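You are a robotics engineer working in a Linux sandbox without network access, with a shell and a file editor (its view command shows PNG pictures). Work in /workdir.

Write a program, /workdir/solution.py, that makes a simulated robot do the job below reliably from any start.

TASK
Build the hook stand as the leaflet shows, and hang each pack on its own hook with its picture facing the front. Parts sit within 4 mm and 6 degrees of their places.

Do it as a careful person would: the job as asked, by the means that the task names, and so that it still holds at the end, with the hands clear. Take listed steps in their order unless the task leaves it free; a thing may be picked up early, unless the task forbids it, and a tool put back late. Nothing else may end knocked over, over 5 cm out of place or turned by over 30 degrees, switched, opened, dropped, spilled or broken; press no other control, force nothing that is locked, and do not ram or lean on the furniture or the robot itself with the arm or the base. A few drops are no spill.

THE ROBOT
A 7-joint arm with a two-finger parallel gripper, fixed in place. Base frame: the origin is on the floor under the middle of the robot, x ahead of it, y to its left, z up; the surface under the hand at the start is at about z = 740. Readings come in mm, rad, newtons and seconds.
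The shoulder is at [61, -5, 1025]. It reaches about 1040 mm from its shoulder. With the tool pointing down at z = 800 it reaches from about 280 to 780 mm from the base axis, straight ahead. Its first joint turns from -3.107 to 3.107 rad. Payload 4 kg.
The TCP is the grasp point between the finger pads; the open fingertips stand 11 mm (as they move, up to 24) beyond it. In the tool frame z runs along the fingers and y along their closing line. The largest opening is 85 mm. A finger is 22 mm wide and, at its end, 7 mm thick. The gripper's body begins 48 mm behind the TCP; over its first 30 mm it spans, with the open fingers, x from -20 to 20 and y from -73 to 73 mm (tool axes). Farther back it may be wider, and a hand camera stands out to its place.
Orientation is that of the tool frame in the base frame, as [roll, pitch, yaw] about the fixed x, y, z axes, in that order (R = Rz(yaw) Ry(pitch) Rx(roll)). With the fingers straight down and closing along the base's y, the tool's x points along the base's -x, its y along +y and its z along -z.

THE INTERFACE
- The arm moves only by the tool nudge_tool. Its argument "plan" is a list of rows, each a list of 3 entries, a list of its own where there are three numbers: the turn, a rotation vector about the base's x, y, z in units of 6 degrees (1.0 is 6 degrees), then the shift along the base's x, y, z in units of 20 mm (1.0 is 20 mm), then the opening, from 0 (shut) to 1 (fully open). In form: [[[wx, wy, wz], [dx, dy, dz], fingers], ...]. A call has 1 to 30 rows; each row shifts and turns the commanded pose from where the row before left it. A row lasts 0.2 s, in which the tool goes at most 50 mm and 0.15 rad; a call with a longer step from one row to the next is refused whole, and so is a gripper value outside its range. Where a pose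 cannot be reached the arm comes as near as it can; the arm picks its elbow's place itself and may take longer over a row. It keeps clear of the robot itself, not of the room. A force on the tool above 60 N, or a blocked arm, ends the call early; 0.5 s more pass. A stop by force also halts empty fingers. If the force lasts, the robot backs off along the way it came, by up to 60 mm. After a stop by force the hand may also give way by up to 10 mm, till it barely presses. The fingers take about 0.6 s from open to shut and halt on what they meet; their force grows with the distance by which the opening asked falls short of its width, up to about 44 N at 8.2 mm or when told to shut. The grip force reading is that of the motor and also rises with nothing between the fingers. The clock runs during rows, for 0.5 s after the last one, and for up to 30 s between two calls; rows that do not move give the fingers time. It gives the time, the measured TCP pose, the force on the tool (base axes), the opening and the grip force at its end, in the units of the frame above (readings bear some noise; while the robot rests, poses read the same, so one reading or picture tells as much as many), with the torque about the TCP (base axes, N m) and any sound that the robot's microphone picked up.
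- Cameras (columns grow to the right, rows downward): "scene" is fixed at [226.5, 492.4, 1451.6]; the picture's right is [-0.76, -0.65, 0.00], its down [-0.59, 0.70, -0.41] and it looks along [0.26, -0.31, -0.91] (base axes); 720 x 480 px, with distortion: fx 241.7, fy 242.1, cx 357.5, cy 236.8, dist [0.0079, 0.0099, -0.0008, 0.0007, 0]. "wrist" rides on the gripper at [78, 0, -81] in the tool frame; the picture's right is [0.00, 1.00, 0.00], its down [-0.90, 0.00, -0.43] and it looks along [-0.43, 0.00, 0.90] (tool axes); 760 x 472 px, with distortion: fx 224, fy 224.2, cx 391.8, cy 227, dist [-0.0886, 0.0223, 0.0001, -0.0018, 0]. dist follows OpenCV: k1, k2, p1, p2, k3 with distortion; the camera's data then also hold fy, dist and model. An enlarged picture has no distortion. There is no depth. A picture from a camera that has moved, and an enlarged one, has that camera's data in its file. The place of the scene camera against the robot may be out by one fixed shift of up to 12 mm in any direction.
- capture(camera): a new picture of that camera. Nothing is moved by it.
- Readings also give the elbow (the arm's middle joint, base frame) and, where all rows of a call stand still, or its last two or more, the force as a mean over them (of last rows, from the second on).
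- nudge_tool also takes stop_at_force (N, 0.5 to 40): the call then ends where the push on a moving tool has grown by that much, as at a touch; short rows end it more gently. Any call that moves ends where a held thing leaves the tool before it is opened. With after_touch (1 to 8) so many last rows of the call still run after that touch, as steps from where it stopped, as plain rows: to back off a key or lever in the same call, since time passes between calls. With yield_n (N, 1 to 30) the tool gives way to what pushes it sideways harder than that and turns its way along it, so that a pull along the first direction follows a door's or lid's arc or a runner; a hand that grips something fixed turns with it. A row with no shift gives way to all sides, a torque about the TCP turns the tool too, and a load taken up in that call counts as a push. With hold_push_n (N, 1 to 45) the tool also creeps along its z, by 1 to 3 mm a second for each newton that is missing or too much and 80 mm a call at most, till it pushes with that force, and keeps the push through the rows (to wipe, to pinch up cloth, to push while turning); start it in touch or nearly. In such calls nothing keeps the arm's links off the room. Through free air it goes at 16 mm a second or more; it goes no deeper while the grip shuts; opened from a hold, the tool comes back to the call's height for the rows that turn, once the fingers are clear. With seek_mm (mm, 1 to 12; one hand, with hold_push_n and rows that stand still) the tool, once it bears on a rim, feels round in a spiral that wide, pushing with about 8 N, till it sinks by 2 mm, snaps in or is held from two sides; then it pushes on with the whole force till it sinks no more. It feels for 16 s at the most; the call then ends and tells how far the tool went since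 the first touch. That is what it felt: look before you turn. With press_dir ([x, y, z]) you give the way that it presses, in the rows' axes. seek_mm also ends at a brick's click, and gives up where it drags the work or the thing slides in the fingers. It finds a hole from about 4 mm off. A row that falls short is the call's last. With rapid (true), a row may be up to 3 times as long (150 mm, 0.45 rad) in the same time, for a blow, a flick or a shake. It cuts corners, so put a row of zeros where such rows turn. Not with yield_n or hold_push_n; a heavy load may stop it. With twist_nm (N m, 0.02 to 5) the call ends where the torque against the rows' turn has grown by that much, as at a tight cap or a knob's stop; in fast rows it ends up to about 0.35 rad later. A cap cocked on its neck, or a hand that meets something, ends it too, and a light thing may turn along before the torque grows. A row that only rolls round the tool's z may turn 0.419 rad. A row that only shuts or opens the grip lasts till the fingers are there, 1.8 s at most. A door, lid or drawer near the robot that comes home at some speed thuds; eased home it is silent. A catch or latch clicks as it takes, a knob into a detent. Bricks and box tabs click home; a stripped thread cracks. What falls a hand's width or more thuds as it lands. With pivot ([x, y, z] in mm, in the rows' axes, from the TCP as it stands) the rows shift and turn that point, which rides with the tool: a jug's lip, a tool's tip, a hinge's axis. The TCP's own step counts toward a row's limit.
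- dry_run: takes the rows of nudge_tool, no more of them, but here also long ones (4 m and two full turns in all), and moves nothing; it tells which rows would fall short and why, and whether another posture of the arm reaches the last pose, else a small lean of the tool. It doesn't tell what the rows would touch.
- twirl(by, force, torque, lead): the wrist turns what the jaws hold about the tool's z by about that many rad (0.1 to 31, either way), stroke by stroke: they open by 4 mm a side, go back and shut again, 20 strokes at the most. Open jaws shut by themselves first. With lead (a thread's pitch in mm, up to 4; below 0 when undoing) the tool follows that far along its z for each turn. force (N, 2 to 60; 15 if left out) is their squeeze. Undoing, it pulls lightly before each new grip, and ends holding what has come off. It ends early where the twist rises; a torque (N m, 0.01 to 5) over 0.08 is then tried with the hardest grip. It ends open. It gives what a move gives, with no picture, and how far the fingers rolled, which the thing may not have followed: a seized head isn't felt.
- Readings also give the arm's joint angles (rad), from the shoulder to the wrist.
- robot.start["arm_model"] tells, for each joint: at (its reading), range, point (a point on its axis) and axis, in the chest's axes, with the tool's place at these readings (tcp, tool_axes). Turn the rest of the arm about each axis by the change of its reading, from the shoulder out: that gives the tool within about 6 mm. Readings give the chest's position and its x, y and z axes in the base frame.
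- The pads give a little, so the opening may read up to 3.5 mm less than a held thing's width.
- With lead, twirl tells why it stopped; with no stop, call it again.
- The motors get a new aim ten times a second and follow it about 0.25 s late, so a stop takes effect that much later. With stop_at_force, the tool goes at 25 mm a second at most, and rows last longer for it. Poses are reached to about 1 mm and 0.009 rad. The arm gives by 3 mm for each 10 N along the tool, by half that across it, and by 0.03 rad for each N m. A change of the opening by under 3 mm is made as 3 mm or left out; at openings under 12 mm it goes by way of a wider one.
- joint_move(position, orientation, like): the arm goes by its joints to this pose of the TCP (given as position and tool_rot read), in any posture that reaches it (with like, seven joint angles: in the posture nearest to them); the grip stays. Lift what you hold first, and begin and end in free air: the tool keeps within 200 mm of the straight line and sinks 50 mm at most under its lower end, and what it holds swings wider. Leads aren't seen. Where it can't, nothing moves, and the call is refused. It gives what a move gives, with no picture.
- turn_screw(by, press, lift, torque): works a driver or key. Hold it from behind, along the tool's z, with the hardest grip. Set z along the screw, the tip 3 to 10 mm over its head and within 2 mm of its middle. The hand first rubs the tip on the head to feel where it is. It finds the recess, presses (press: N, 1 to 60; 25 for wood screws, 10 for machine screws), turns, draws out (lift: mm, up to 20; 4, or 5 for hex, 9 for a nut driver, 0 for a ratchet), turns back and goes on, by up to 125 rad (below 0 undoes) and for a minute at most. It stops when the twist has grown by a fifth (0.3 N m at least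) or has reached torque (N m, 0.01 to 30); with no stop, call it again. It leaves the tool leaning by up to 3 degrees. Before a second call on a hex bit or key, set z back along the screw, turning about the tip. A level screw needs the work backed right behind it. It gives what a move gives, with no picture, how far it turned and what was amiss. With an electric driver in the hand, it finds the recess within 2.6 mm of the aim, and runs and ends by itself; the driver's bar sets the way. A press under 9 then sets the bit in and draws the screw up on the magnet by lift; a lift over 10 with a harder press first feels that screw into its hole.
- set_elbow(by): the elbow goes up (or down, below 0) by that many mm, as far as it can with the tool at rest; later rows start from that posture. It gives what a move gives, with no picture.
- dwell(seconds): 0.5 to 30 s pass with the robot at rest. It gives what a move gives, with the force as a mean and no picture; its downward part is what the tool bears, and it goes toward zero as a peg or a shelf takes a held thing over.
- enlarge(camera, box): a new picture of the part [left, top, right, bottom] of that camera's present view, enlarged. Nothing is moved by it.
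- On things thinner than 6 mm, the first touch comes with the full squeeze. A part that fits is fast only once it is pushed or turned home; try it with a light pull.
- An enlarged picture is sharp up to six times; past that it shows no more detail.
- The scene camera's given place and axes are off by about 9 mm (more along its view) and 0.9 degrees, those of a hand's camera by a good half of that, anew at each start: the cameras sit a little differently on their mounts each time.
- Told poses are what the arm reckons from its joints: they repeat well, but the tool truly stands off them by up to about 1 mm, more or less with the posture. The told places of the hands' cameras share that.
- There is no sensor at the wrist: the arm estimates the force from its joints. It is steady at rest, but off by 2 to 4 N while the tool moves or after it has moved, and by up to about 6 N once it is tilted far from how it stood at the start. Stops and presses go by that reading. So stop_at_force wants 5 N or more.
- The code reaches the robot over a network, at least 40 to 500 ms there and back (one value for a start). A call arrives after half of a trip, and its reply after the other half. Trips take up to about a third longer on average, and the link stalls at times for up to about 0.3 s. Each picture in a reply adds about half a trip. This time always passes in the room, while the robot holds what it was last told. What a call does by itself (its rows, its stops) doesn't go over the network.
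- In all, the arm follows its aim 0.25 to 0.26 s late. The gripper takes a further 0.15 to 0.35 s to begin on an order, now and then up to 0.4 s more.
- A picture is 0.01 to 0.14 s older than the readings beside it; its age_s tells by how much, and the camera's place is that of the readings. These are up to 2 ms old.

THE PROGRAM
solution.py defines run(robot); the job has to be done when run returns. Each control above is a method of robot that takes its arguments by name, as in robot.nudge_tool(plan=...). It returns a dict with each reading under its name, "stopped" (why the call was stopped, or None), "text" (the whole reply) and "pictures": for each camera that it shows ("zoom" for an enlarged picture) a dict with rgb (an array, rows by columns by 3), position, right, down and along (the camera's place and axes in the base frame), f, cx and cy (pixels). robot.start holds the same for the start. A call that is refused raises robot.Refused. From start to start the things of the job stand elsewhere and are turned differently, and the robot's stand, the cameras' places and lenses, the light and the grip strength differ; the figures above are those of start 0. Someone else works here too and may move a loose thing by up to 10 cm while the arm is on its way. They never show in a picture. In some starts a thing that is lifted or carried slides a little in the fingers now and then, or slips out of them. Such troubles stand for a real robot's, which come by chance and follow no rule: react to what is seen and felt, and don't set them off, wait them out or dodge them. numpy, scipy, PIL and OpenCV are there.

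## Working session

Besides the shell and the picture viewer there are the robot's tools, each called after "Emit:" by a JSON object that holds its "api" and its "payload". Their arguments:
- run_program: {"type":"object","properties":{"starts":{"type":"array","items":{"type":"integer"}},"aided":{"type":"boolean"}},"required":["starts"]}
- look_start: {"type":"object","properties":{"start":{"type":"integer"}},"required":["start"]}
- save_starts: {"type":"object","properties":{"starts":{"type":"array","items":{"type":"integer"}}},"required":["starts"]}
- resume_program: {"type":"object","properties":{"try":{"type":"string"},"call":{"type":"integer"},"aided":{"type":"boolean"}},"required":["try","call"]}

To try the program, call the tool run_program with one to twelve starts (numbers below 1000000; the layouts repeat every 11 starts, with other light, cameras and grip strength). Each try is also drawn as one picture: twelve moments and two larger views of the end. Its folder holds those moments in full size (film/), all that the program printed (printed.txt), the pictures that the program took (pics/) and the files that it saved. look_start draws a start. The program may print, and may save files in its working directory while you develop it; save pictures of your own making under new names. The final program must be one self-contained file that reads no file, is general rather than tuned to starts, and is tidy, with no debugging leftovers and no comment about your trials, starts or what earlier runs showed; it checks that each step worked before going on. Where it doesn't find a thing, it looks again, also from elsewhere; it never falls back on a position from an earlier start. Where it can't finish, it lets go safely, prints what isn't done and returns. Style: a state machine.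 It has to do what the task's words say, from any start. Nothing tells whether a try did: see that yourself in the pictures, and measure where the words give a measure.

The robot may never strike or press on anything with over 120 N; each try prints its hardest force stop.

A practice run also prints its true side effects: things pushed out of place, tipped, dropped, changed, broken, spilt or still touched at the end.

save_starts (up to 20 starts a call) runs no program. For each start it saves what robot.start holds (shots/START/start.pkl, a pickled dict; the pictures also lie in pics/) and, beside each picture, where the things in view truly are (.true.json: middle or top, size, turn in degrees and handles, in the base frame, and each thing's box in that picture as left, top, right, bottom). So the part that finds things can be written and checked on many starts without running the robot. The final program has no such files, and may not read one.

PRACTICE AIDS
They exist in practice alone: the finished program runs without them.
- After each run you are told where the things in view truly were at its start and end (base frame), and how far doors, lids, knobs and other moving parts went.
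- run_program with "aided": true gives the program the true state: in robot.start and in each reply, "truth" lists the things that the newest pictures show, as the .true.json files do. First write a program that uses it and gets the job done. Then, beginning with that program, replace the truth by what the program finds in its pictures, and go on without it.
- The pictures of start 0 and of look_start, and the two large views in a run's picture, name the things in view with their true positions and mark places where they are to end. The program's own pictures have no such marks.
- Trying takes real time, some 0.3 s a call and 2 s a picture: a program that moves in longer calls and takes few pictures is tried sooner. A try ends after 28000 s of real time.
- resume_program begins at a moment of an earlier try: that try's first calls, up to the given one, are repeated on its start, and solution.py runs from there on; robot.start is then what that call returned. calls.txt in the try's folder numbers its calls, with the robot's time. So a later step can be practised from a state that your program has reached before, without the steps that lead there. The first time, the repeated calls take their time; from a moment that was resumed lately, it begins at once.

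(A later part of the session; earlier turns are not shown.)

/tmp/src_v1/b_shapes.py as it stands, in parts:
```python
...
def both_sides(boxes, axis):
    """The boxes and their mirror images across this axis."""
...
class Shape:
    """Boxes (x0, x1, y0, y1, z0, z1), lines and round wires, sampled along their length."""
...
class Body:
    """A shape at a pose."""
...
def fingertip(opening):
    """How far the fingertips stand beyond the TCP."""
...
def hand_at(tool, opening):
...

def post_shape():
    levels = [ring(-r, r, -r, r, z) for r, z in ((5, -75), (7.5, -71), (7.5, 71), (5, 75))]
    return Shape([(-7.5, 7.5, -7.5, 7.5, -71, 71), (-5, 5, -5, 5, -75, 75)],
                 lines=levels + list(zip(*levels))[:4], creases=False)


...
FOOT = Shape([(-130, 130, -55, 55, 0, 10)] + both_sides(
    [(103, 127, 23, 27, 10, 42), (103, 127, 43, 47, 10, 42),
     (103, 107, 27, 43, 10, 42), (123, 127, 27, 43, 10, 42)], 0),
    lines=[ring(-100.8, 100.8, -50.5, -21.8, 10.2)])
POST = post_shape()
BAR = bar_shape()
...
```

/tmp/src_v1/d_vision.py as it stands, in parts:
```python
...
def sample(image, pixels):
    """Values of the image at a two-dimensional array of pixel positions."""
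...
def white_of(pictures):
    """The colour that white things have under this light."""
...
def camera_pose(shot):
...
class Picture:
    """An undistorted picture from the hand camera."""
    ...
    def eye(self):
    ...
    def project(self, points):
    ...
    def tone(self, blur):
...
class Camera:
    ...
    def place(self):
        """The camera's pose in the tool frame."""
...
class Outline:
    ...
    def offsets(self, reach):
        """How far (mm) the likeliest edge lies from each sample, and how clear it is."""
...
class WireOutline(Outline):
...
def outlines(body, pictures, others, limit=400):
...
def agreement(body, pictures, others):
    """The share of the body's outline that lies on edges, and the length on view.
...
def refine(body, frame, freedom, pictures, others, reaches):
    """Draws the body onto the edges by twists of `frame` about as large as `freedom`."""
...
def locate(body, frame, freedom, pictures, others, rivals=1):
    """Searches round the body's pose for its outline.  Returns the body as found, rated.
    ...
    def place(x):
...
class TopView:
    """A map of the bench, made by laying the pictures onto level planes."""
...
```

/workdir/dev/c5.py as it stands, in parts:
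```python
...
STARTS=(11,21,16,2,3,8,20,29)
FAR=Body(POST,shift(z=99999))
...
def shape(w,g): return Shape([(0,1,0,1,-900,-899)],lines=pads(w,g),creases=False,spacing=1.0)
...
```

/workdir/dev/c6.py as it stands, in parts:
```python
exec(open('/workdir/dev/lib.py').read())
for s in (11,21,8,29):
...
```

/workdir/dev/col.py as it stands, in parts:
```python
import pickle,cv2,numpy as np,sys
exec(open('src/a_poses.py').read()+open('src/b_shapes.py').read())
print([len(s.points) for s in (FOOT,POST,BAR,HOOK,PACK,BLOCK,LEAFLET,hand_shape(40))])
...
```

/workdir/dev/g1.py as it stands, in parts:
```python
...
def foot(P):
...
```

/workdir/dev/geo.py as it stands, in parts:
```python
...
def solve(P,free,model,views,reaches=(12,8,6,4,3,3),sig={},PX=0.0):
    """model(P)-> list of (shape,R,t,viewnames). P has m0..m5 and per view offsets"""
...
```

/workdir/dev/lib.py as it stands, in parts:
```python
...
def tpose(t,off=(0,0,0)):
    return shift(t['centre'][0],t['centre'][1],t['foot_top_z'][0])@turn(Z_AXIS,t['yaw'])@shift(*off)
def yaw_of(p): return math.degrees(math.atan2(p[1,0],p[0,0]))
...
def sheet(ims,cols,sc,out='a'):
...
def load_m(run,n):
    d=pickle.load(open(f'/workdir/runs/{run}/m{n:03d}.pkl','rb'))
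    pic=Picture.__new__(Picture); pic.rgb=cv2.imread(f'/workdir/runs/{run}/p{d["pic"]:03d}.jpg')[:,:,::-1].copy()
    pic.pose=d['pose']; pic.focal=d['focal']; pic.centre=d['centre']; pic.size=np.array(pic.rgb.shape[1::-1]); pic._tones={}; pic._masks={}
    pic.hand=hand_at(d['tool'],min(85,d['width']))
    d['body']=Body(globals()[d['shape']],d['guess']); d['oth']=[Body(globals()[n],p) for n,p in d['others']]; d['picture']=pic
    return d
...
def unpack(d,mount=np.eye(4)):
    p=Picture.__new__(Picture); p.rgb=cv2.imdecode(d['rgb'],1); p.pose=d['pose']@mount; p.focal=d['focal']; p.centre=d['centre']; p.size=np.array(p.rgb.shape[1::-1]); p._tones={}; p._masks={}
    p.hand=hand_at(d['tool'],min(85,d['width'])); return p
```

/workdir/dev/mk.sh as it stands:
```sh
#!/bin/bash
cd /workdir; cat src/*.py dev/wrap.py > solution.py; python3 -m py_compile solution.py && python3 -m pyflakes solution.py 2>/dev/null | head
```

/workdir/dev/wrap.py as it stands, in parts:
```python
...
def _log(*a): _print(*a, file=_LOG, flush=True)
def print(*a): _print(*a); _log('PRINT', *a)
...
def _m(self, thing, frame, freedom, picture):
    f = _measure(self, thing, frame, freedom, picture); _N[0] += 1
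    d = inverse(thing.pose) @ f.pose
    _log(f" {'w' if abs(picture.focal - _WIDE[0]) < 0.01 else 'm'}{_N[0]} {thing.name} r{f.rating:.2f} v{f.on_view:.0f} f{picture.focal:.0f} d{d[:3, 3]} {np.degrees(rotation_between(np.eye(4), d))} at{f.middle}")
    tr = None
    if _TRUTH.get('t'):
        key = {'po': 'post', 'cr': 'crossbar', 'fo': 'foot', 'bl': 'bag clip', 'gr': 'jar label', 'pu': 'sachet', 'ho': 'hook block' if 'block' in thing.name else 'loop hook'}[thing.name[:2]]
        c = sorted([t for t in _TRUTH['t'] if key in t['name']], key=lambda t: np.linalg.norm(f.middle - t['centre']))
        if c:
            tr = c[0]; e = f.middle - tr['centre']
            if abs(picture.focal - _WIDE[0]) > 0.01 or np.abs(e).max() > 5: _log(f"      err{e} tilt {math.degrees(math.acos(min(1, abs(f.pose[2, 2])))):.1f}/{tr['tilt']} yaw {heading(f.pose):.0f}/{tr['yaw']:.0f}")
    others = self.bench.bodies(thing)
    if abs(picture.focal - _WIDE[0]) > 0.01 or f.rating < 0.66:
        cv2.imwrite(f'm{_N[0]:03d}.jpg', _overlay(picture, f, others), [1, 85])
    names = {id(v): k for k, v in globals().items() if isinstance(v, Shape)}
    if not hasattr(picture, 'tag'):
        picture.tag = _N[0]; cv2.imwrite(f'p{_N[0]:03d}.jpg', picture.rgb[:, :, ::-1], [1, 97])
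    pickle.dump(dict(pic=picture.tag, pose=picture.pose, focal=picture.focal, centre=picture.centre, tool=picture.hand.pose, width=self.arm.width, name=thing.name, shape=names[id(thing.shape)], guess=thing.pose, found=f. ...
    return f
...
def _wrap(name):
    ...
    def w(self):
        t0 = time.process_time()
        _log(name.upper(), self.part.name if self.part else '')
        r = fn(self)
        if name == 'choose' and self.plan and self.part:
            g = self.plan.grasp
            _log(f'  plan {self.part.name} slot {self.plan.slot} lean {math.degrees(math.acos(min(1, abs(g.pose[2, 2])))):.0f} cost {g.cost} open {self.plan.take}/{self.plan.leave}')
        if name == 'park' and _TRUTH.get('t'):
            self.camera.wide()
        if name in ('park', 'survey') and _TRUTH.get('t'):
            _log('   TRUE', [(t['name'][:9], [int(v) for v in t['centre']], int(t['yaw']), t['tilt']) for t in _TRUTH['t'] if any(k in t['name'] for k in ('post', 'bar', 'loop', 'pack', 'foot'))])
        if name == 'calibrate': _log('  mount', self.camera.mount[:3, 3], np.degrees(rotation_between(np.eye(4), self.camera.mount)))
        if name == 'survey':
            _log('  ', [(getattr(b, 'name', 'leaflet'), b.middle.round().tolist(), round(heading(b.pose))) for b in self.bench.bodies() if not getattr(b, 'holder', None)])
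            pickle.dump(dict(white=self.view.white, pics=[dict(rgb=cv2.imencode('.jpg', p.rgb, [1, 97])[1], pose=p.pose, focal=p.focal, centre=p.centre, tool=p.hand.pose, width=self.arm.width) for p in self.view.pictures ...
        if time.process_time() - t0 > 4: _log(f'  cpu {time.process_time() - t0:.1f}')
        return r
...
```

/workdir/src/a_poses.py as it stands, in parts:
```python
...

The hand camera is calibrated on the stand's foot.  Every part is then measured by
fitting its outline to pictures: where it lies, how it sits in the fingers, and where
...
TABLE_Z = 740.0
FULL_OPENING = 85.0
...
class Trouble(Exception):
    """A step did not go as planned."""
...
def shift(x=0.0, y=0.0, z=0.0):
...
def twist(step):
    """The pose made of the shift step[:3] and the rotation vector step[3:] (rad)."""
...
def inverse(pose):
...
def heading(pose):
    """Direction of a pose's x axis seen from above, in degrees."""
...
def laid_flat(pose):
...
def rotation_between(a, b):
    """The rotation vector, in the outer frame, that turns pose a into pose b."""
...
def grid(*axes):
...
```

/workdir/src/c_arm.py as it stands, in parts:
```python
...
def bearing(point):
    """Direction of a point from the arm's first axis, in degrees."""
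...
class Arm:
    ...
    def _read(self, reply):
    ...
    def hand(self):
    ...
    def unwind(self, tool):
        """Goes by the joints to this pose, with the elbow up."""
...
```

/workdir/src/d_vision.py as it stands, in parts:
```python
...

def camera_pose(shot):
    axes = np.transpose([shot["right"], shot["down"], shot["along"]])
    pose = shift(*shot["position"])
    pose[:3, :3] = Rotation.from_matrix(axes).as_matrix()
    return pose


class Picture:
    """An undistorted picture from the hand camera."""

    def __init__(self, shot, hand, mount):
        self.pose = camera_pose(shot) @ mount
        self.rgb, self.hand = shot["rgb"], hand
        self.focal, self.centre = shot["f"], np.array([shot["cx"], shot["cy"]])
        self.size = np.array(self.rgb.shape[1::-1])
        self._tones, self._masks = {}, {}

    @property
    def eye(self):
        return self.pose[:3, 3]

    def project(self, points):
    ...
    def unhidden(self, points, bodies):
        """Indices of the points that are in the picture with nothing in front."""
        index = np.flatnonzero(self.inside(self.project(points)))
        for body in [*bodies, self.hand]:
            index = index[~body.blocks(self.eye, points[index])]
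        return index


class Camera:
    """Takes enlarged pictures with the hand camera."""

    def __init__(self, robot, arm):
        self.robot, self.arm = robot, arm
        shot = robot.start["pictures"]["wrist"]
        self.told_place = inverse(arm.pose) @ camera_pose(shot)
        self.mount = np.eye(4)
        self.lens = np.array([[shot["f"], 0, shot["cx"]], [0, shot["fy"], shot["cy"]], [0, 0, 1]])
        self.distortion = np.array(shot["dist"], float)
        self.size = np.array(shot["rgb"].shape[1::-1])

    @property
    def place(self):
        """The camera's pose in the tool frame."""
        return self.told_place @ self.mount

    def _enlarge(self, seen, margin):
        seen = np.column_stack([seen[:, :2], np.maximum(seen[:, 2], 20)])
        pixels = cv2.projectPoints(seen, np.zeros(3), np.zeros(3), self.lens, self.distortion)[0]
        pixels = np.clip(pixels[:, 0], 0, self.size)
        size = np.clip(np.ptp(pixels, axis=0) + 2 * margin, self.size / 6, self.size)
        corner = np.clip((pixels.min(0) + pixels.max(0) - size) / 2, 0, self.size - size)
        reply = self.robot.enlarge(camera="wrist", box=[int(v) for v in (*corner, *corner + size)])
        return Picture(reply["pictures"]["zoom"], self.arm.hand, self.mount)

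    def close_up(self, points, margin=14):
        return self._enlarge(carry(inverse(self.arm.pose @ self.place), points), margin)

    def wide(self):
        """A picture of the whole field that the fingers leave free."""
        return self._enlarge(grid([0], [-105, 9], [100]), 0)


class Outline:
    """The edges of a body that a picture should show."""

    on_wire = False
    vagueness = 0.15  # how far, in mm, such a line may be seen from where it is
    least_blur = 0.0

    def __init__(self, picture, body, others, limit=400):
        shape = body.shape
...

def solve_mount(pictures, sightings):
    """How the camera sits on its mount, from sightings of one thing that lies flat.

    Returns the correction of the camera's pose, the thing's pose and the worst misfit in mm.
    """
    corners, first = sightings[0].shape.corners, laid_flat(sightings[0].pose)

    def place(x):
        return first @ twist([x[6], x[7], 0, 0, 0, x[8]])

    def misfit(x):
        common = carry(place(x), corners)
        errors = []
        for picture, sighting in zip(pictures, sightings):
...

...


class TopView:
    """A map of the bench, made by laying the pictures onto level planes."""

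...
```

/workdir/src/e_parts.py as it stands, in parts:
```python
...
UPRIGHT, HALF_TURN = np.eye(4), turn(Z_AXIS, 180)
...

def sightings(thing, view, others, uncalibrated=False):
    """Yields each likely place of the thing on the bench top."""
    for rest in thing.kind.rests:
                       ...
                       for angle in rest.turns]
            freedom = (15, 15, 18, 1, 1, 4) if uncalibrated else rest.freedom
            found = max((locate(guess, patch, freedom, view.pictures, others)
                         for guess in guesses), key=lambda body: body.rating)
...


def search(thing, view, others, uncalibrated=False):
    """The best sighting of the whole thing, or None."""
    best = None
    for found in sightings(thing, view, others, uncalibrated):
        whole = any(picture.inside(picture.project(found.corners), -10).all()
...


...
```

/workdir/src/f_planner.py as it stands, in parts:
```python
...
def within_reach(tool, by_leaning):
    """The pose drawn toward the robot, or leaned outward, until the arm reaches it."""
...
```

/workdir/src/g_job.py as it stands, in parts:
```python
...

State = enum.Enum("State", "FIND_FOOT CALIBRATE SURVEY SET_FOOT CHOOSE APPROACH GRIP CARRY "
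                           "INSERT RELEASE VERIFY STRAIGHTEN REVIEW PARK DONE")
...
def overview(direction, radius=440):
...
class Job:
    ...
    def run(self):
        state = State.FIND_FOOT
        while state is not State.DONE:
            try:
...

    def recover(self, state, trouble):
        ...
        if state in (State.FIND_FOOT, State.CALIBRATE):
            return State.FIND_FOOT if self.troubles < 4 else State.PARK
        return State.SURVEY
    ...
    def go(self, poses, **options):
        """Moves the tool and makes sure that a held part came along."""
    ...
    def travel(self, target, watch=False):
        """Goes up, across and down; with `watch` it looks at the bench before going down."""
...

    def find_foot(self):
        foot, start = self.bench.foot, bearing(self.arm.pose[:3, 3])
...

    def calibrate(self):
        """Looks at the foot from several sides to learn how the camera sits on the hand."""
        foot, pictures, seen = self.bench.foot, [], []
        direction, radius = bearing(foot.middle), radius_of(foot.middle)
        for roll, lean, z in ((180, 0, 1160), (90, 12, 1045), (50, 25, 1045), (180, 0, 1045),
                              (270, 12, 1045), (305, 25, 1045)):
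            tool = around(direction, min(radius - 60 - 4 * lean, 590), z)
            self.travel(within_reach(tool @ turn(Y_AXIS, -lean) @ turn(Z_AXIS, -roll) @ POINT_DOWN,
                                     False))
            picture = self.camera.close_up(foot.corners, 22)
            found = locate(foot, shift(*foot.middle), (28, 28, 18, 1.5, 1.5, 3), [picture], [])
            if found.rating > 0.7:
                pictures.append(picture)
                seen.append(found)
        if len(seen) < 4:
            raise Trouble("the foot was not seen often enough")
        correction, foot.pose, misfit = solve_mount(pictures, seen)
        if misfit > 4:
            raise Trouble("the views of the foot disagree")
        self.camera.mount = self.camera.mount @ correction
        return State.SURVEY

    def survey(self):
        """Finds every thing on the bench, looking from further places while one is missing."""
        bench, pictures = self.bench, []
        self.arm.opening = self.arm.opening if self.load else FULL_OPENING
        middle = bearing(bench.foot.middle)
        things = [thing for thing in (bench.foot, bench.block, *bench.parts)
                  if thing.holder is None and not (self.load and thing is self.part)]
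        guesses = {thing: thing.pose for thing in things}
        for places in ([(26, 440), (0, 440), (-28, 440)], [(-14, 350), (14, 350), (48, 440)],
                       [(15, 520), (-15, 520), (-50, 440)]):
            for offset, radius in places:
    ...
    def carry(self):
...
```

```bash
cd /workdir; cat > dev/c8.py <<'EOF'
exec(open('/workdir/dev/c5.py').read().split("if __name__")[0])
g1=np.array([1.6,6.65,37.35,10.9,-10.9,0]); PADS=shape(85.15,g1)
def joint(P,fp,footpose,mount,noise=(0.7,0.002),ftilt=1e-6):
    base=[p.pose.copy() for p in P]; fbase=fp.pose.copy(); n=len(P)
    x=np.zeros(12+6*n); x[:3]=mount[:3,3]; x[3:6]=rotation_between(np.eye(4),mount)
    def apply(x):
        for i,(p,pose) in enumerate(zip(P,base)): p.pose=pose@twist(x[:6])@twist(x[12+6*i:18+6*i])
        fp.pose=fbase@twist(x[:6])
        return Body(FOOT,footpose@twist([x[6],x[7],x[9],x[10],x[11],x[8]]))
    sig=np.array([20,20,20,.05,.05,.05,20,20,.1,ftilt*100,ftilt,ftilt]+([noise[0]]*3+[noise[1]]*3)*n)
    pad=Body(PADS,np.eye(4))
    for reach in (4,3,2,1.5,1,0.7,0.7,0.5):
        b=apply(x); obs=[]
        for p in P+[fp]:
            bb=pad if p is fp else b
            o=outlines(bb,[p],[],400)[0]; off,cl=o.offsets(reach/(3 if p is fp else 1))
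            obs.append((p,carry(inverse(bb.pose),o.points),o.pixels+(off/o.grain)[:,None]*o.normals,o.normals,o.grain,cl*o.weights/np.hypot(.15,.5*o.grain)**2/(5 if p is fp else 20)))
        def res(x):
            b=apply(x)
            return np.concatenate([((p.project(carry((pad if p is fp else b).pose,pt))-px)*nm).sum(1)*g for p,pt,px,nm,g,w in obs])
        w=np.concatenate([o[5] for o in obs])
        r0=res(x); J=np.array([(res(x+1e-3*s*e)-r0)/(1e-3*s) for s,e in zip(sig,np.eye(len(x)))]).T; d=np.zeros(len(x))
        for k in (3,2,1,1):
            ww=w/(1+((r0+J@d)/(k*max(reach/3,.5)))**2)**2
            d=-np.linalg.solve((J.T*ww)@J+np.diag(1/sig**2),(J.T*ww)@r0+x/sig**2)
        x=x+d
    b=apply(x); E=x[12:].reshape(n,6)
    # lateral error at the foot of each view
    lat=[]
    for p,pose in zip(P,base):
        q=carry(inverse(pose@twist(x[:6])),b.middle)-carry(inverse(p.pose),b.middle); lat.append(q)
    rat=[round(agreement(b,[p],[])[0],2) for p in P+[]]
    for p,pose in zip(P,base): p.pose=pose
    fp.pose=fbase
    return x,b,np.array(lat),E,rat
if __name__=='__main__':
 for s in STARTS:
    D=pickle.load(open(f'runs/018_start{s}/cal.pkl','rb')); f0=D['fingers'][2]; tp=inverse(f0['tool'])@f0['pose']
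    fp=unpack(f0); fp.hand=FAR; fp.pose=tp.copy()
    fb=locate(Body(PADS,np.eye(4)),np.eye(4),(12,12,12,1.5,1.5,1.5),[fp],[],rivals=4)
    m0=inverse(tp)@inverse(fb.pose)@tp
    t=[t for t in D['truth'] if t['name']=='stand foot'][0]; print(s,t['centre'],t['yaw'],'fingers',m0[:3,3],np.degrees(rotation_between(np.eye(4),m0)))
    for mode in 'ABC':
        P=[]
        for f in D['cal']+D['extra']+D['wide']:
            p=unpack(f); T=f['tool']@tp
            if mode=='B': p.pose=T
            if mode=='C': p.pose[:3,3]=T[:3,3]
            P.append(p)
        p=unpack(D['cal'][3],m0); f=laid_flat(locate(Body(FOOT,D['foot']),D['foot'],(25,25,0,0,0,3),[p],[]).pose)
        x,b,lat,E,rat=joint(P,fp,f,m0)
        print(' ',mode,x[:3],np.degrees(x[3:6]),b.middle,round(heading(b.pose),2),'lat',np.sqrt((lat**2).mean(0)),'ang',np.degrees(np.sqrt((E[:,3:]**2).mean(0))),min(rat))
EOF
python3 dev/c8.py
```

```text
11 [270.0, 477.0, 761.0] -41.0 fingers [-4.55 -3.03  3.29] [-0.28  0.07 -0.52]
  A [-4.7  -3.18  3.35] [-0.38  0.12 -0.57] [268.85 477.97 761.  ] -40.55 lat [0.41 0.58 0.5 ] ang [0.04 0.04 0.03] 0.72
  B [-4.63 -3.04  3.29] [-0.28  0.09 -0.57] [269.19 478.4  761.  ] -40.54 lat [0.36 0.51 0.55] ang [0.03 0.04 0.03] 0.73
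  C [-4.8  -3.05  3.33] [-0.29  0.17 -0.59] [269.7 478.  761. ] -40.51 lat [0.38 0.43 0.68] ang [0.03 0.03 0.03] 0.73
21 [324.0, 491.0, 761.0] -42.0 fingers [ 1.79  0.67 -7.45] [-0.15 -0.24  0.29]
  A [ 1.96  0.69 -7.44] [-0.14 -0.31  0.32] [325.02 491.46 761.  ] -41.53 lat [0.29 0.41 0.5 ] ang [0.03 0.04 0.02] 0.74
  B [ 1.95  0.59 -7.43] [-0.2  -0.3   0.33] [324.73 491.98 761.  ] -41.52 lat [0.35 0.44 0.42] ang [0.04 0.03 0.02] 0.74
  C [ 2.07  0.6  -7.44] [-0.2  -0.37  0.32] [324.86 491.88 761.  ] -41.56 lat [0.31 0.34 0.43] ang [0.03 0.04 0.02] 0.74
16 [337.0, 555.0, 761.0] -58.0 fingers [ 3.35 -3.    1.93] [-0.55  0.07  0.09]
  A [ 3.37 -3.11  1.91] [-0.64  0.06  0.09] [337.48 555.64 761.  ] -58.19 lat [0.63 0.76 0.77] ang [0.07 0.06 0.03] 0.72
  B [ 3.34 -3.02  1.91] [-0.57  0.07  0.08] [338.   555.98 761.  ] -58.17 lat [0.54 0.6  0.72] ang [0.05 0.06 0.03] 0.72
  C [ 3.24 -3.06  1.91] [-0.6   0.12  0.08] [338.13 555.56 761.  ] -58.15 lat [0.63 0.65 0.7 ] ang [0.06 0.06 0.03] 0.72
2 [411.0, 487.0, 761.0] -42.0 fingers [-2.08 -5.2   0.8 ] [-0.04 -0.33 -0.06]
  A [-1.82 -5.18  0.75] [-0.04 -0.42  0.01] [411.52 486.17 761.  ] -41.51 lat [0.41 0.49 0.55] ang [0.04 0.05 0.03] 0.75
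  B [-1.74 -5.16  0.75] [-0.02 -0.44  0.04] [411.94 486.52 761.  ] -41.58 lat [0.34 0.75 0.54] ang [0.06 0.04 0.03] 0.75
  C [-1.67 -5.06  0.71] [ 0.05 -0.49  0.03] [412.1  486.68 761.  ] -41.56 lat [0.31 0.43 0.49] ang [0.04 0.04 0.03] 0.75
3 [460.0, 511.0, 761.0] 145.0 fingers [ 0.25  2.21 -0.68] [0.03 0.04 0.04]
  A [ 0.05  2.36 -0.74] [0.13 0.14 0.03] [459.98 511.52 761.  ] 144.86 lat [0.63 0.55 0.49] ang [0.05 0.04 0.03] 0.53
  B [ 0.18  2.25 -0.71] [0.05 0.08 0.04] [460.19 511.8  761.  ] 144.76 lat [0.33 0.42 0.36] ang [0.03 0.03 0.04] 0.79
  C [ 0.07  2.29 -0.74] [0.07 0.14 0.05] [459.96 511.4  761.  ] 144.84 lat [0.27 0.35 0.31] ang [0.02 0.03 0.02] 0.79
8 [297.0, 571.0, 761.0] 138.0 fingers [-3.9   3.6   6.37] [0.4  0.1  0.12]
  A [-4.12  3.61  6.45] [0.43 0.2  0.09] [296.64 572.16 761.  ] 138.53 lat [0.72 0.69 0.65] ang [0.05 0.05 0.04] 0.48
  B [-4.05  3.57  6.41] [0.39 0.17 0.09] [296.58 572.6  761.  ] 138.52 lat [0.59 0.59 0.42] ang [0.04 0.05 0.04] 0.69
  C [-4.07  3.62  6.41] [0.42 0.18 0.1 ] [296.58 572.84 761.  ] 138.5 lat [0.47 0.66 0.43] ang [0.04 0.04 0.04] 0.69
20 [349.0, 614.0, 761.0] -45.0 fingers [ 0.37 -4.64  9.03] [-0.44  0.05  0.29]
  A [ 0.31 -4.58  9.  ] [-0.4   0.12  0.33] [350.26 614.08 761.  ] -44.99 lat [0.68 0.56 0.43] ang [0.05 0.07 0.03] 0.73
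  B [ 0.45 -4.6   9.01] [-0.42  0.03  0.32] [349.41 614.65 761.  ] -45.01 lat [0.4  0.6  0.54] ang [0.05 0.06 0.03] 0.74
  C [ 0.44 -4.57  8.99] [-0.4   0.04  0.33] [349.63 614.45 761.  ] -45.03 lat [0.49 0.5  0.46] ang [0.04 0.06 0.02] 0.73
29 [395.0, 550.0, 761.0] 160.0 fingers [-0.76 -3.05  0.77] [ 0.08 -0.2   0.23]
  A [-0.61 -3.06  0.82] [ 0.1  -0.27  0.26] [394.78 552.21 761.  ] 159.64 lat [0.47 0.71 0.5 ] ang [0.05 0.03 0.02] 0.73
  B [-0.68 -3.24  0.9 ] [-0.02 -0.23  0.26] [394.96 551.5  761.  ] 159.63 lat [0.45 0.5  0.47] ang [0.04 0.02 0.03] 0.73
  C [-0.68 -3.27  0.9 ] [-0.05 -0.23  0.26] [394.96 551.26 761.  ] 159.66 lat [0.35 0.37 0.46] ang [0.02 0.03 0.01] 0.73
```

```bash
cd /workdir; python3 - <<'EOF'
import re
def sub(f,a,b,n=1):
    s=open(f).read(); assert s.count(a)>=1,(f,a); open(f,'w').write(s.replace(a,b) if n==0 else s.replace(a,b,n))
sub('src/a_poses.py','The hand camera is calibrated on the stand\'s foot.  Every part','The hand camera is calibrated on the fingers.  Every part')
sub('src/b_shapes.py','def post_shape():','''def pads_shape():
    """The lines of the open finger pads that the hand camera sees against any background."""
    half, tip, lines = FULL_OPENING / 2 + 0.1, fingertip(FULL_OPENING + 0.2), []
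    near, base = tip - 5, tip - 37.35
    for side in (-1, 1):
        face, rubber, back = side * half, side * (half + 1.6), side * (half + 6.65)
        lines += [[(10.9, back, near), (10.9, back, base), (10.9, rubber, base),
                   (10.9, rubber, near)], [(-7, face, tip), (7, face, tip)],
                  [(-10.9, face, near), (-10.9, face, base), (-10.9, rubber, base)]]
    return Shape(both_sides([(-10.9, 10.9, half, half + 6.65, base, tip)], 1), lines=lines,
                 creases=False, spacing=1.0)


def post_shape():''')
sub('src/b_shapes.py','POST = post_shape()','PADS = pads_shape()\nPOST = post_shape()')
s=open('src/d_vision.py').read()
s=s[:s.index('def solve_mount')]+s[s.index('class TopView'):]
a=s.index('def camera_pose'); b=s.index('class Picture')
s=s[:a]+s[b:]
s=s.replace('''    """An undistorted picture from the hand camera."""

    def __init__(self, shot, hand, mount):
        self.pose = camera_pose(shot) @ mount
        self.rgb, self.hand = shot["rgb"], hand
''','''    """An undistorted picture from the hand camera; `hand` lists what hides parts of it."""

    def __init__(self, shot, pose, hand):
        self.rgb, self.pose, self.hand = shot["rgb"], pose, hand
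''').replace("for body in [*bodies, self.hand]:","for body in [*bodies, *self.hand]:")
a=s.index('class Camera'); b=s.index('class Outline')
s=s[:a]+'''class Camera:
    """Takes enlarged pictures with the hand camera; `place` is its pose in the tool frame."""

    def __init__(self, robot, arm):
        self.robot, self.arm = robot, arm
        shot = robot.start["pictures"]["wrist"]
        told = shift(*shot["position"])
        axes = np.transpose([shot["right"], shot["down"], shot["along"]])
        told[:3, :3] = Rotation.from_matrix(axes).as_matrix()
        self.place = inverse(arm.pose) @ told
        self.lens = np.array([[shot["f"], 0, shot["cx"]], [0, shot["fy"], shot["cy"]], [0, 0, 1]])
        self.distortion = np.array(shot["dist"], float)
        self.size = np.array(shot["rgb"].shape[1::-1])

    def _enlarge(self, seen, margin):
        """The enlarged shot round these points of the camera's frame."""
        seen = np.column_stack([seen[:, :2], np.maximum(seen[:, 2], 20)])
        pixels = cv2.projectPoints(seen, np.zeros(3), np.zeros(3), self.lens, self.distortion)[0]
        pixels = np.clip(pixels[:, 0], 0, self.size)
        size = np.clip(np.ptp(pixels, axis=0) + 2 * margin, self.size / 6, self.size)
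        corner = np.clip((pixels.min(0) + pixels.max(0) - size) / 2, 0, self.size - size)
        reply = self.robot.enlarge(camera="wrist", box=[int(v) for v in (*corner, *corner + size)])
        self.arm.read(reply)
        return reply["pictures"]["zoom"]

    def close_up(self, points, margin=14):
        shot = self._enlarge(carry(inverse(self.arm.pose @ self.place), points), margin)
        return Picture(shot, self.arm.pose @ self.place, [self.arm.hand])

    def wide(self):
        """A picture of the whole field that the fingers leave free."""
        return self.close_up(carry(self.arm.pose @ self.place, grid([0], [-105, 9], [100])), 0)

    def fingers(self):
        """A picture of the open fingers, posed in the tool frame."""
        return Picture(self._enlarge(carry(inverse(self.place), PADS.corners), 24), self.place, [])


'''+s[b:]
open('src/d_vision.py','w').write(s)
sub('src/c_arm.py','_read(','read(',0)
sub('dev/lib.py',"pic.hand=hand_at(d['tool'],min(85,d['width']))","pic.hand=[hand_at(d['tool'],min(85,d['width']))]")
sub('dev/lib.py',"p.hand=hand_at(d['tool'],min(85,d['width']))","p.hand=[hand_at(d['tool'],min(85,d['width']))]")
sub('dev/wrap.py',"tool=picture.hand.pose","tool=picture.hand[0].pose")
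sub('dev/wrap.py',"tool=p.hand.pose","tool=p.hand[0].pose")
sub('dev/wrap.py',"_log('  mount', self.camera.mount[:3, 3], np.degrees(rotation_between(np.eye(4), self.camera.mount)))","_log('  place', self.camera.place[:3, 3])")
EOF
cat > dev/c9.py <<'EOF'
exec(open('/workdir/dev/lib.py').read())
I=np.eye(4)
for s in (11,21,16,2,3,8,20,29):
    D=pickle.load(open(f'runs/018_start{s}/cal.pkl','rb')); f0=D['fingers'][2]; tp=inverse(f0['tool'])@f0['pose']; P=[]
    for k in (0,2,3):
        p=unpack(D['fingers'][k]); p.hand=[]; p.pose=tp; P.append(p)
    print(s)
    for Q in ([P[0]],[P[1]],[P[2]],P[1:],P):
        t0=time.time(); b=locate(Body(PADS,I),I,(16,16,16,1.5,1.5,1.5),Q,[],rivals=6); r=b.rating
        m=inverse(tp)@inverse(b.pose)@tp
        refine(b,I,np.array([9,9,9,.03,.03,.03]),Q,[],(0.5,0.4,0.3)); m2=inverse(tp)@inverse(b.pose)@tp
        print('  ',len(Q),round(r,2),m[:3,3],np.degrees(rotation_between(I,m)),'|',m2[:3,3],np.degrees(rotation_between(I,m2)),round(time.time()-t0,1))
EOF
python3 dev/c9.py
```

```text
11
   1 0.98 [-4.7  -2.77  3.13] [-0.11  0.14 -0.55] | [-4.66 -3.07  3.25] [-0.3   0.12 -0.55] 0.2
   1 0.98 [-4.71 -2.77  3.13] [-0.11  0.14 -0.55] | [-4.67 -3.08  3.26] [-0.3   0.12 -0.56] 0.2
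   1 0.97 [-4.5  -3.01  3.19] [-0.25  0.04 -0.48] | [-4.63 -3.09  3.23] [-0.3   0.08 -0.52] 0.2
   2 0.98 [-4.67 -2.91  3.18] [-0.19  0.12 -0.53] | [-4.67 -3.1   3.25] [-0.31  0.11 -0.54] 0.3
   3 0.97 [-4.74 -3.09  3.26] [-0.31  0.14 -0.57] | [-4.67 -3.11  3.26] [-0.32  0.11 -0.55] 0.4
21
   1 0.98 [ 2.07  1.04 -7.6 ] [ 0.05 -0.35  0.36] | [ 1.9   0.67 -7.48] [-0.15 -0.29  0.32] 0.2
   1 0.97 [ 2.1   1.02 -7.61] [ 0.04 -0.36  0.37] | [ 1.92  0.65 -7.49] [-0.16 -0.29  0.32] 0.2
   1 0.96 [ 2.07  0.64 -7.52] [-0.18 -0.31  0.39] | [ 1.89  0.57 -7.51] [-0.21 -0.25  0.34] 0.2
   2 0.97 [ 1.63  0.83 -7.58] [-0.06 -0.17  0.27] | [ 1.84  0.61 -7.49] [-0.19 -0.25  0.31] 0.3
   3 0.97 [ 1.95  0.75 -7.53] [-0.11 -0.29  0.34] | [ 1.87  0.61 -7.48] [-0.19 -0.27  0.32] 0.4
16
   1 0.98 [ 3.33 -2.97  1.85] [-0.53  0.08  0.08] | [ 3.34 -3.11  1.91] [-0.62  0.08  0.09] 0.1
   1 0.98 [ 3.33 -2.97  1.85] [-0.53  0.07  0.08] | [ 3.34 -3.12  1.91] [-0.62  0.07  0.09] 0.2
   1 0.98 [ 3.3  -2.97  1.85] [-0.53  0.09  0.07] | [ 3.29 -3.11  1.91] [-0.62  0.1   0.07] 0.2
   2 0.98 [ 3.32 -3.05  1.88] [-0.58  0.08  0.08] | [ 3.32 -3.13  1.92] [-0.63  0.09  0.08] 0.3
   3 0.98 [ 3.25 -3.07  1.89] [-0.6   0.11  0.07] | [ 3.32 -3.13  1.92] [-0.63  0.08  0.08] 0.4
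2
   1 0.98 [-2.12 -5.21  0.76] [-0.05 -0.31 -0.07] | [-2.04 -5.23  0.76] [-0.05 -0.34 -0.05] 0.2
   1 0.98 [-2.12 -5.21  0.76] [-0.04 -0.31 -0.07] | [-2.03 -5.22  0.76] [-0.05 -0.34 -0.05] 0.2
   1 0.98 [-1.95 -5.21  0.74] [-0.04 -0.35 -0.04] | [-2.05 -5.23  0.75] [-0.05 -0.31 -0.06] 0.2
   2 0.98 [-2.08 -5.23  0.76] [-0.05 -0.31 -0.06] | [-2.04 -5.23  0.76] [-0.06 -0.33 -0.05] 0.3
   3 0.98 [-2.06 -5.22  0.76] [-0.05 -0.32 -0.06] | [-2.03 -5.23  0.76] [-0.05 -0.34 -0.05] 0.4
3
   1 0.97 [-0.11  2.22 -0.78] [ 0.05  0.18 -0.06] | [ 0.19  2.23 -0.78] [0.06 0.07 0.02] 0.1
   1 0.97 [-0.11  2.22 -0.78] [ 0.05  0.18 -0.06] | [ 0.18  2.22 -0.79] [0.05 0.07 0.02] 0.2
   1 0.97 [ 0.23  2.48 -0.9 ] [0.21 0.05 0.03] | [ 0.22  2.23 -0.82] [0.06 0.06 0.03] 0.2
   2 0.97 [ 0.03  2.21 -0.8 ] [ 0.05  0.13 -0.02] | [ 0.22  2.21 -0.79] [0.04 0.06 0.03] 0.3
   3 0.97 [ 0.1   2.21 -0.79] [ 0.05  0.1  -0.  ] | [ 0.22  2.22 -0.79] [0.05 0.06 0.03] 0.4
8
   1 0.96 [-4.21  3.51  6.42] [0.32 0.24 0.06] | [-4.    3.61  6.37] [0.39 0.14 0.1 ] 0.1
   1 0.96 [-4.23  3.52  6.41] [0.33 0.24 0.05] | [-4.01  3.62  6.36] [0.39 0.15 0.1 ] 0.2
   1 0.97 [-3.47  3.57  6.3 ] [ 0.39 -0.06  0.25] | [-3.79  3.68  6.27] [0.45 0.06 0.17] 0.2
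   2 0.96 [-4.08  3.61  6.34] [0.4  0.18 0.09] | [-3.91  3.67  6.3 ] [0.44 0.11 0.13] 0.3
   3 0.96 [-4.    3.62  6.34] [0.4  0.15 0.11] | [-3.91  3.66  6.32] [0.43 0.11 0.13] 0.4
20
   1 0.98 [ 0.35 -4.84  9.04] [-0.57  0.06  0.28] | [ 0.38 -4.74  9.  ] [-0.5   0.05  0.29] 0.2
   1 0.98 [ 0.35 -4.84  9.05] [-0.57  0.06  0.29] | [ 0.39 -4.74  9.  ] [-0.5   0.05  0.3 ] 0.2
   1 0.98 [ 0.27 -4.41  8.83] [-0.27  0.11  0.27] | [ 0.3  -4.71  8.97] [-0.48  0.1   0.28] 0.2
   2 0.98 [ 0.33 -4.69  8.97] [-0.47  0.08  0.28] | [ 0.35 -4.74  8.99] [-0.5   0.07  0.29] 0.3
   3 0.98 [ 0.46 -4.78  9.01] [-0.53  0.02  0.32] | [ 0.36 -4.74  8.99] [-0.5   0.06  0.29] 0.4
29
   1 0.98 [-0.81 -3.1   0.76] [ 0.05 -0.19  0.22] | [-0.7  -3.08  0.76] [ 0.06 -0.23  0.25] 0.2
   1 0.98 [-0.82 -3.12  0.76] [ 0.04 -0.18  0.22] | [-0.7  -3.1   0.75] [ 0.05 -0.23  0.25] 0.1
   1 0.96 [-0.87 -3.18  0.75] [ 0.   -0.16  0.21] | [-0.77 -3.17  0.75] [ 0.01 -0.19  0.24] 0.2
   2 0.97 [-0.78 -3.14  0.75] [ 0.03 -0.19  0.23] | [-0.72 -3.13  0.75] [ 0.03 -0.22  0.25] 0.3
   3 0.97 [-0.75 -3.12  0.75] [ 0.04 -0.21  0.24] | [-0.7  -3.12  0.75] [ 0.04 -0.22  0.25] 0.4
```

```bash
cd /workdir; python3 - <<'EOF'
def sub(f,a,b,n=1):
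    s=open(f).read(); assert s.count(a)>=1,(f,a); open(f,'w').write(s.replace(a,b) if n==0 else s.replace(a,b,n))
s=open('src/g_job.py').read()
a=s.index('    def find_foot(self):'); b=s.index('    def survey(self):')
s=s[:a]+'''    def calibrate(self):
        """Looks at the open fingers from a few places to learn how the camera sits on the hand."""
        start, pictures = bearing(self.arm.pose[:3, 3]), []
        self.arm.opening = FULL_OPENING
        self.go([within_reach(shift(z=max(0, 1130 - self.arm.aim[2, 3])) @ self.arm.aim, False)])
        for offset in (0, 25, -25, 50):
            if self.arm.swivel > 0.9:
                with contextlib.suppress(self.robot.Refused):
                    self.arm.unwind(overview(start + offset))
        for offset in (0, 12, 24, -12):
            self.travel(overview(start + offset))
            pictures.append(self.camera.fingers())
            pads = locate(Body(PADS, UPRIGHT), UPRIGHT, (16, 16, 16, 1.5, 1.5, 1.5), pictures[-2:],
                          [], rivals=6)
            if len(pictures) > 1 and pads.rating > 0.85:
                refine(pads, UPRIGHT, np.repeat([9, 0.03], 3), pictures[-2:], [], (0.5, 0.4, 0.3))
                self.camera.place = inverse(pads.pose) @ self.camera.place
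                return State.FIND_FOOT
        raise Trouble("cannot make out the fingers")

    def find_foot(self):
        start = bearing(self.arm.pose[:3, 3])
        for offset in (0, 35, 70, 105, -35, -70, -105):
            self.travel(overview(float(np.clip(start + offset, -150, 150))))
            picture = self.camera.wide()
            found = search(self.bench.foot, TopView([picture], white_of([picture])), [])
            if found:
                self.bench.foot.pose = found.pose
                return State.SURVEY
        raise Trouble("the foot is nowhere to be seen")

'''+s[b:]
s=s.replace('"FIND_FOOT CALIBRATE SURVEY','"CALIBRATE FIND_FOOT SURVEY').replace('state = State.FIND_FOOT\n','state = State.CALIBRATE\n')
s=s.replace('return State.FIND_FOOT if self.troubles < 4 else State.PARK','return state if self.troubles < 4 else State.PARK')
open('src/g_job.py','w').write(s)
sub('src/e_parts.py','def sightings(thing, view, others, uncalibrated=False):','def sightings(thing, view, others):')
sub('src/e_parts.py','            freedom = (15, 15, 18, 1, 1, 4) if uncalibrated else rest.freedom\n','')
sub('src/e_parts.py','locate(guess, patch, freedom,','locate(guess, patch, rest.freedom,')
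sub('src/e_parts.py',', uncalibrated=False)',')'); sub('src/e_parts.py',', uncalibrated)',')')
EOF
cat > dev/d1.py <<'EOF'
exec(open('/workdir/dev/lib.py').read())
ims=[]
for f in sorted(glob.glob('runs/017_*/drop*.pkl')):
    D=pickle.load(open(f,'rb')); t=D['truth']
    print(len(ims),f[9:-4],D['shape'],carry(D['at'],globals()[D['shape']].middle).round(),t and (t['centre'],t['tilt'],t['yaw'],t['foot_top_z'],t['size']),len(D['close']))
    im=unpack(D['close'][0]).rgb[:,:,::-1].copy() if D['close'] else np.zeros((472,760,3),np.uint8)
    cv2.putText(im,str(len(ims)),(5,40),0,1.5,(0,255,255),3); ims.append(im)
sheet(ims,5,0.42)
print(D['truth'])
EOF
python3 dev/d1.py
```

```text
0 start11/drop1 HOOK [290. 450. 953.] ([311.0, 378.0, 761.0], 90, -141.0, [744.0, 778.0], [26.0, 76.0, 32.0]) 3
1 start11/drop3 HOOK [367. 241. 950.] ([352.0, 274.0, 761.0], 63, -116.0, [733.0, 788.0], [26.0, 76.0, 32.0]) 3
2 start11/drop4 PACK [234. 517. 998.] ([286.0, 578.0, 770.0], 98, 49.0, [740.0, 800.0], [46.0, 22.0, 104.0]) 3
3 start11/drop5 POST [ 417.  404. 1010.] ([438.0, 390.0, 845.0], 0, -8.0, [770.0, 920.0], [15.0, 15.0, 150.0]) 3
4 start11/drop6 PACK [167. 493. 987.] ([141.0, 450.0, 775.0], 68, 124.0, [741.0, 810.0], [46.0, 22.0, 104.0]) 3
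5 start11/drop8 PACK [ 68. 602. 986.] ([69.0, 601.0, 792.0], 0, -48.0, [740.0, 844.0], [46.0, 22.0, 104.0]) 3
6 start15/drop0 POST [553. 465. 939.] ([553.0, 464.0, 823.0], 0, -54.0, [748.0, 898.0], [15.0, 15.0, 150.0]) 3
7 start15/drop1 HOOK [410. 375. 886.] ([410.0, 376.0, 771.0], 1, -143.0, [754.0, 788.0], [26.0, 76.0, 32.0]) 3
8 start15/drop2 BAR [364. 524. 948.] ([328.0, 525.0, 759.0], 90, -158.0, [742.0, 776.0], [254.0, 24.0, 25.0]) 3
9 start15/drop3 HOOK [432. 425. 951.] ([426.0, 452.0, 753.0], 108, 103.0, [730.0, 776.0], [26.0, 76.0, 32.0]) 3
10 start15/drop4 PACK [340. 564. 967.] ([234.0, 551.0, 751.0], 90, 127.0, [740.0, 762.0], [46.0, 22.0, 104.0]) 3
11 start15/drop5 POST [ 346.  439. 1017.] ([282.0, 472.0, 765.0], 86, -125.0, [751.0, 779.0], [15.0, 15.0, 150.0]) 3
12 start15/drop6 PACK [393. 613. 918.] ([351.0, 661.0, 751.0], 90, 42.0, [740.0, 762.0], [46.0, 22.0, 104.0]) 3
13 start15/drop8 PACK [272. 549. 989.] ([302.0, 648.0, 751.0], 90, 178.0, [740.0, 762.0], [46.0, 22.0, 104.0]) 3
14 start16/drop0 POST [303. 660. 944.] ([296.0, 636.0, 826.0], 0, 31.0, [751.0, 901.0], [15.0, 15.0, 150.0]) 3
15 start16/drop1 HOOK [417. 307. 965.] ([415.0, 246.0, 779.0], 47, 158.0, [740.0, 818.0], [26.0, 76.0, 32.0]) 3
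16 start16/drop2 BAR [198. 461. 951.] ([190.0, 457.0, 752.0], 0, -35.0, [740.0, 765.0], [254.0, 24.0, 25.0]) 3
17 start16/drop4 PACK [180. 690. 936.] ([146.0, 767.0, 763.0], 90, 114.0, [740.0, 786.0], [46.0, 22.0, 104.0]) 3
18 start16/drop5 POST [ 369.  567. 1013.] ([391.0, 553.0, 826.0], 0, 7.0, [751.0, 901.0], [15.0, 15.0, 150.0]) 3
19 start16/drop6 PACK [250. 589. 987.] ([174.0, 567.0, 751.0], 90, 107.0, [740.0, 762.0], [46.0, 22.0, 104.0]) 3
20 start16/drop7 HOOK [430. 354. 953.] ([401.0, 352.0, 753.0], 109, -23.0, [730.0, 777.0], [26.0, 76.0, 32.0]) 3
21 start16/drop8 PACK [143. 610. 989.] ([35.0, 666.0, 763.0], 90, -29.0, [740.0, 786.0], [46.0, 22.0, 104.0]) 3
22 start21/drop2 BAR [275. 469. 954.] ([247.0, 480.0, 758.0], 90, -136.0, [740.0, 776.0], [254.0, 24.0, 25.0]) 3
23 start21/drop5 POST [ 260.  592. 1010.] ([282.0, 467.0, 758.0], 90, -45.0, [751.0, 766.0], [15.0, 15.0, 150.0]) 3
{'name': 'square post', 'centre': [282.0, 467.0, 758.0], 'size': [15.0, 15.0, 150.0], 'yaw': -45.0, 'tilt': 90, 'foot_top_z': [751.0, 766.0]}
```

View /workdir/v/a.jpg

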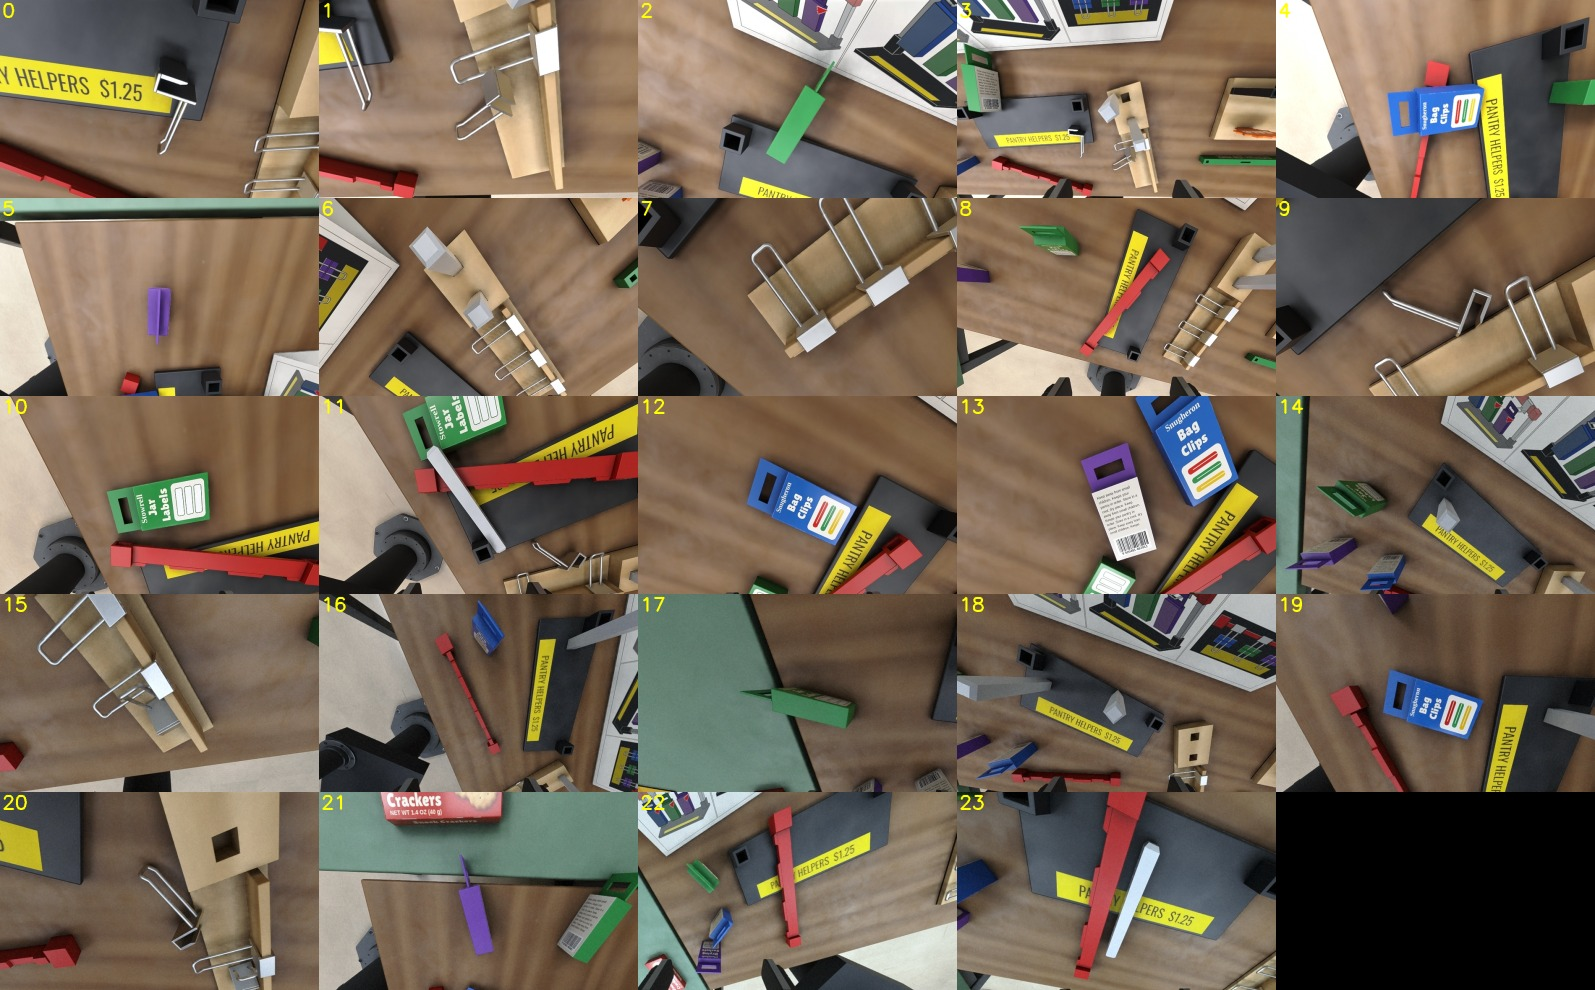

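```bash
cd /workdir; cat > dev/d2.py <<'EOF'
exec(open('/workdir/dev/lib.py').read())
ims=[]
def logs(p): return np.log(p.tone(1)**2)
def change(now,then):
    # lay the old picture onto the new one by the table plane
    u=np.dstack(np.meshgrid(np.arange(now.size[0]),np.arange(now.size[1]))).astype(float)
    ray=np.dstack([(u-now.centre)/now.focal,np.ones(u.shape[:2])])@now.pose[:3,:3].T
    X=now.eye+ray*((TABLE_Z-now.eye[2])/ray[...,2:])
    old=sample(logs(then),then.project(X)); d=logs(now)-old; d-=np.median(d.reshape(-1,3),axis=0)
    return d
for k,f in enumerate(sorted(glob.glob('runs/017_*/drop*.pkl'))):
    D=pickle.load(open(f,'rb')); t=D['truth']
    if D['shape'] not in ('HOOK','POST'): continue
    best=None
    for a,b in zip(D['now'],D['first']):
        p,q=unpack(a),unpack(b); uv=p.project(np.array(t['centre']))
        e=np.linalg.norm(uv-p.size/2)
        if best is None or e<best[0]: best=(e,p,q,uv)
    _,p,q,uv=best; d=change(p,q); ch=np.linalg.norm(d-d.mean(2,keepdims=True),axis=2); br=d.mean(2)
    vis=np.dstack([np.clip(ch*600,0,255),np.clip(br*300,0,255),np.clip(-br*300,0,255)]).astype(np.uint8)
    x,y=np.clip(uv.astype(int),90,p.size-90)
    for im in (p.rgb[:,:,::-1],vis): ims.append(cv2.resize(im[y-90:y+90,x-90:x+90],(260,260)))
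while len(ims)%6: ims.append(ims[0]*0)
cv2.imwrite('v/a.jpg',np.vstack([np.hstack(ims[i:i+6]) for i in range(0,len(ims),6)]))
EOF
python3 dev/d2.py
```

```text
(no output)
```

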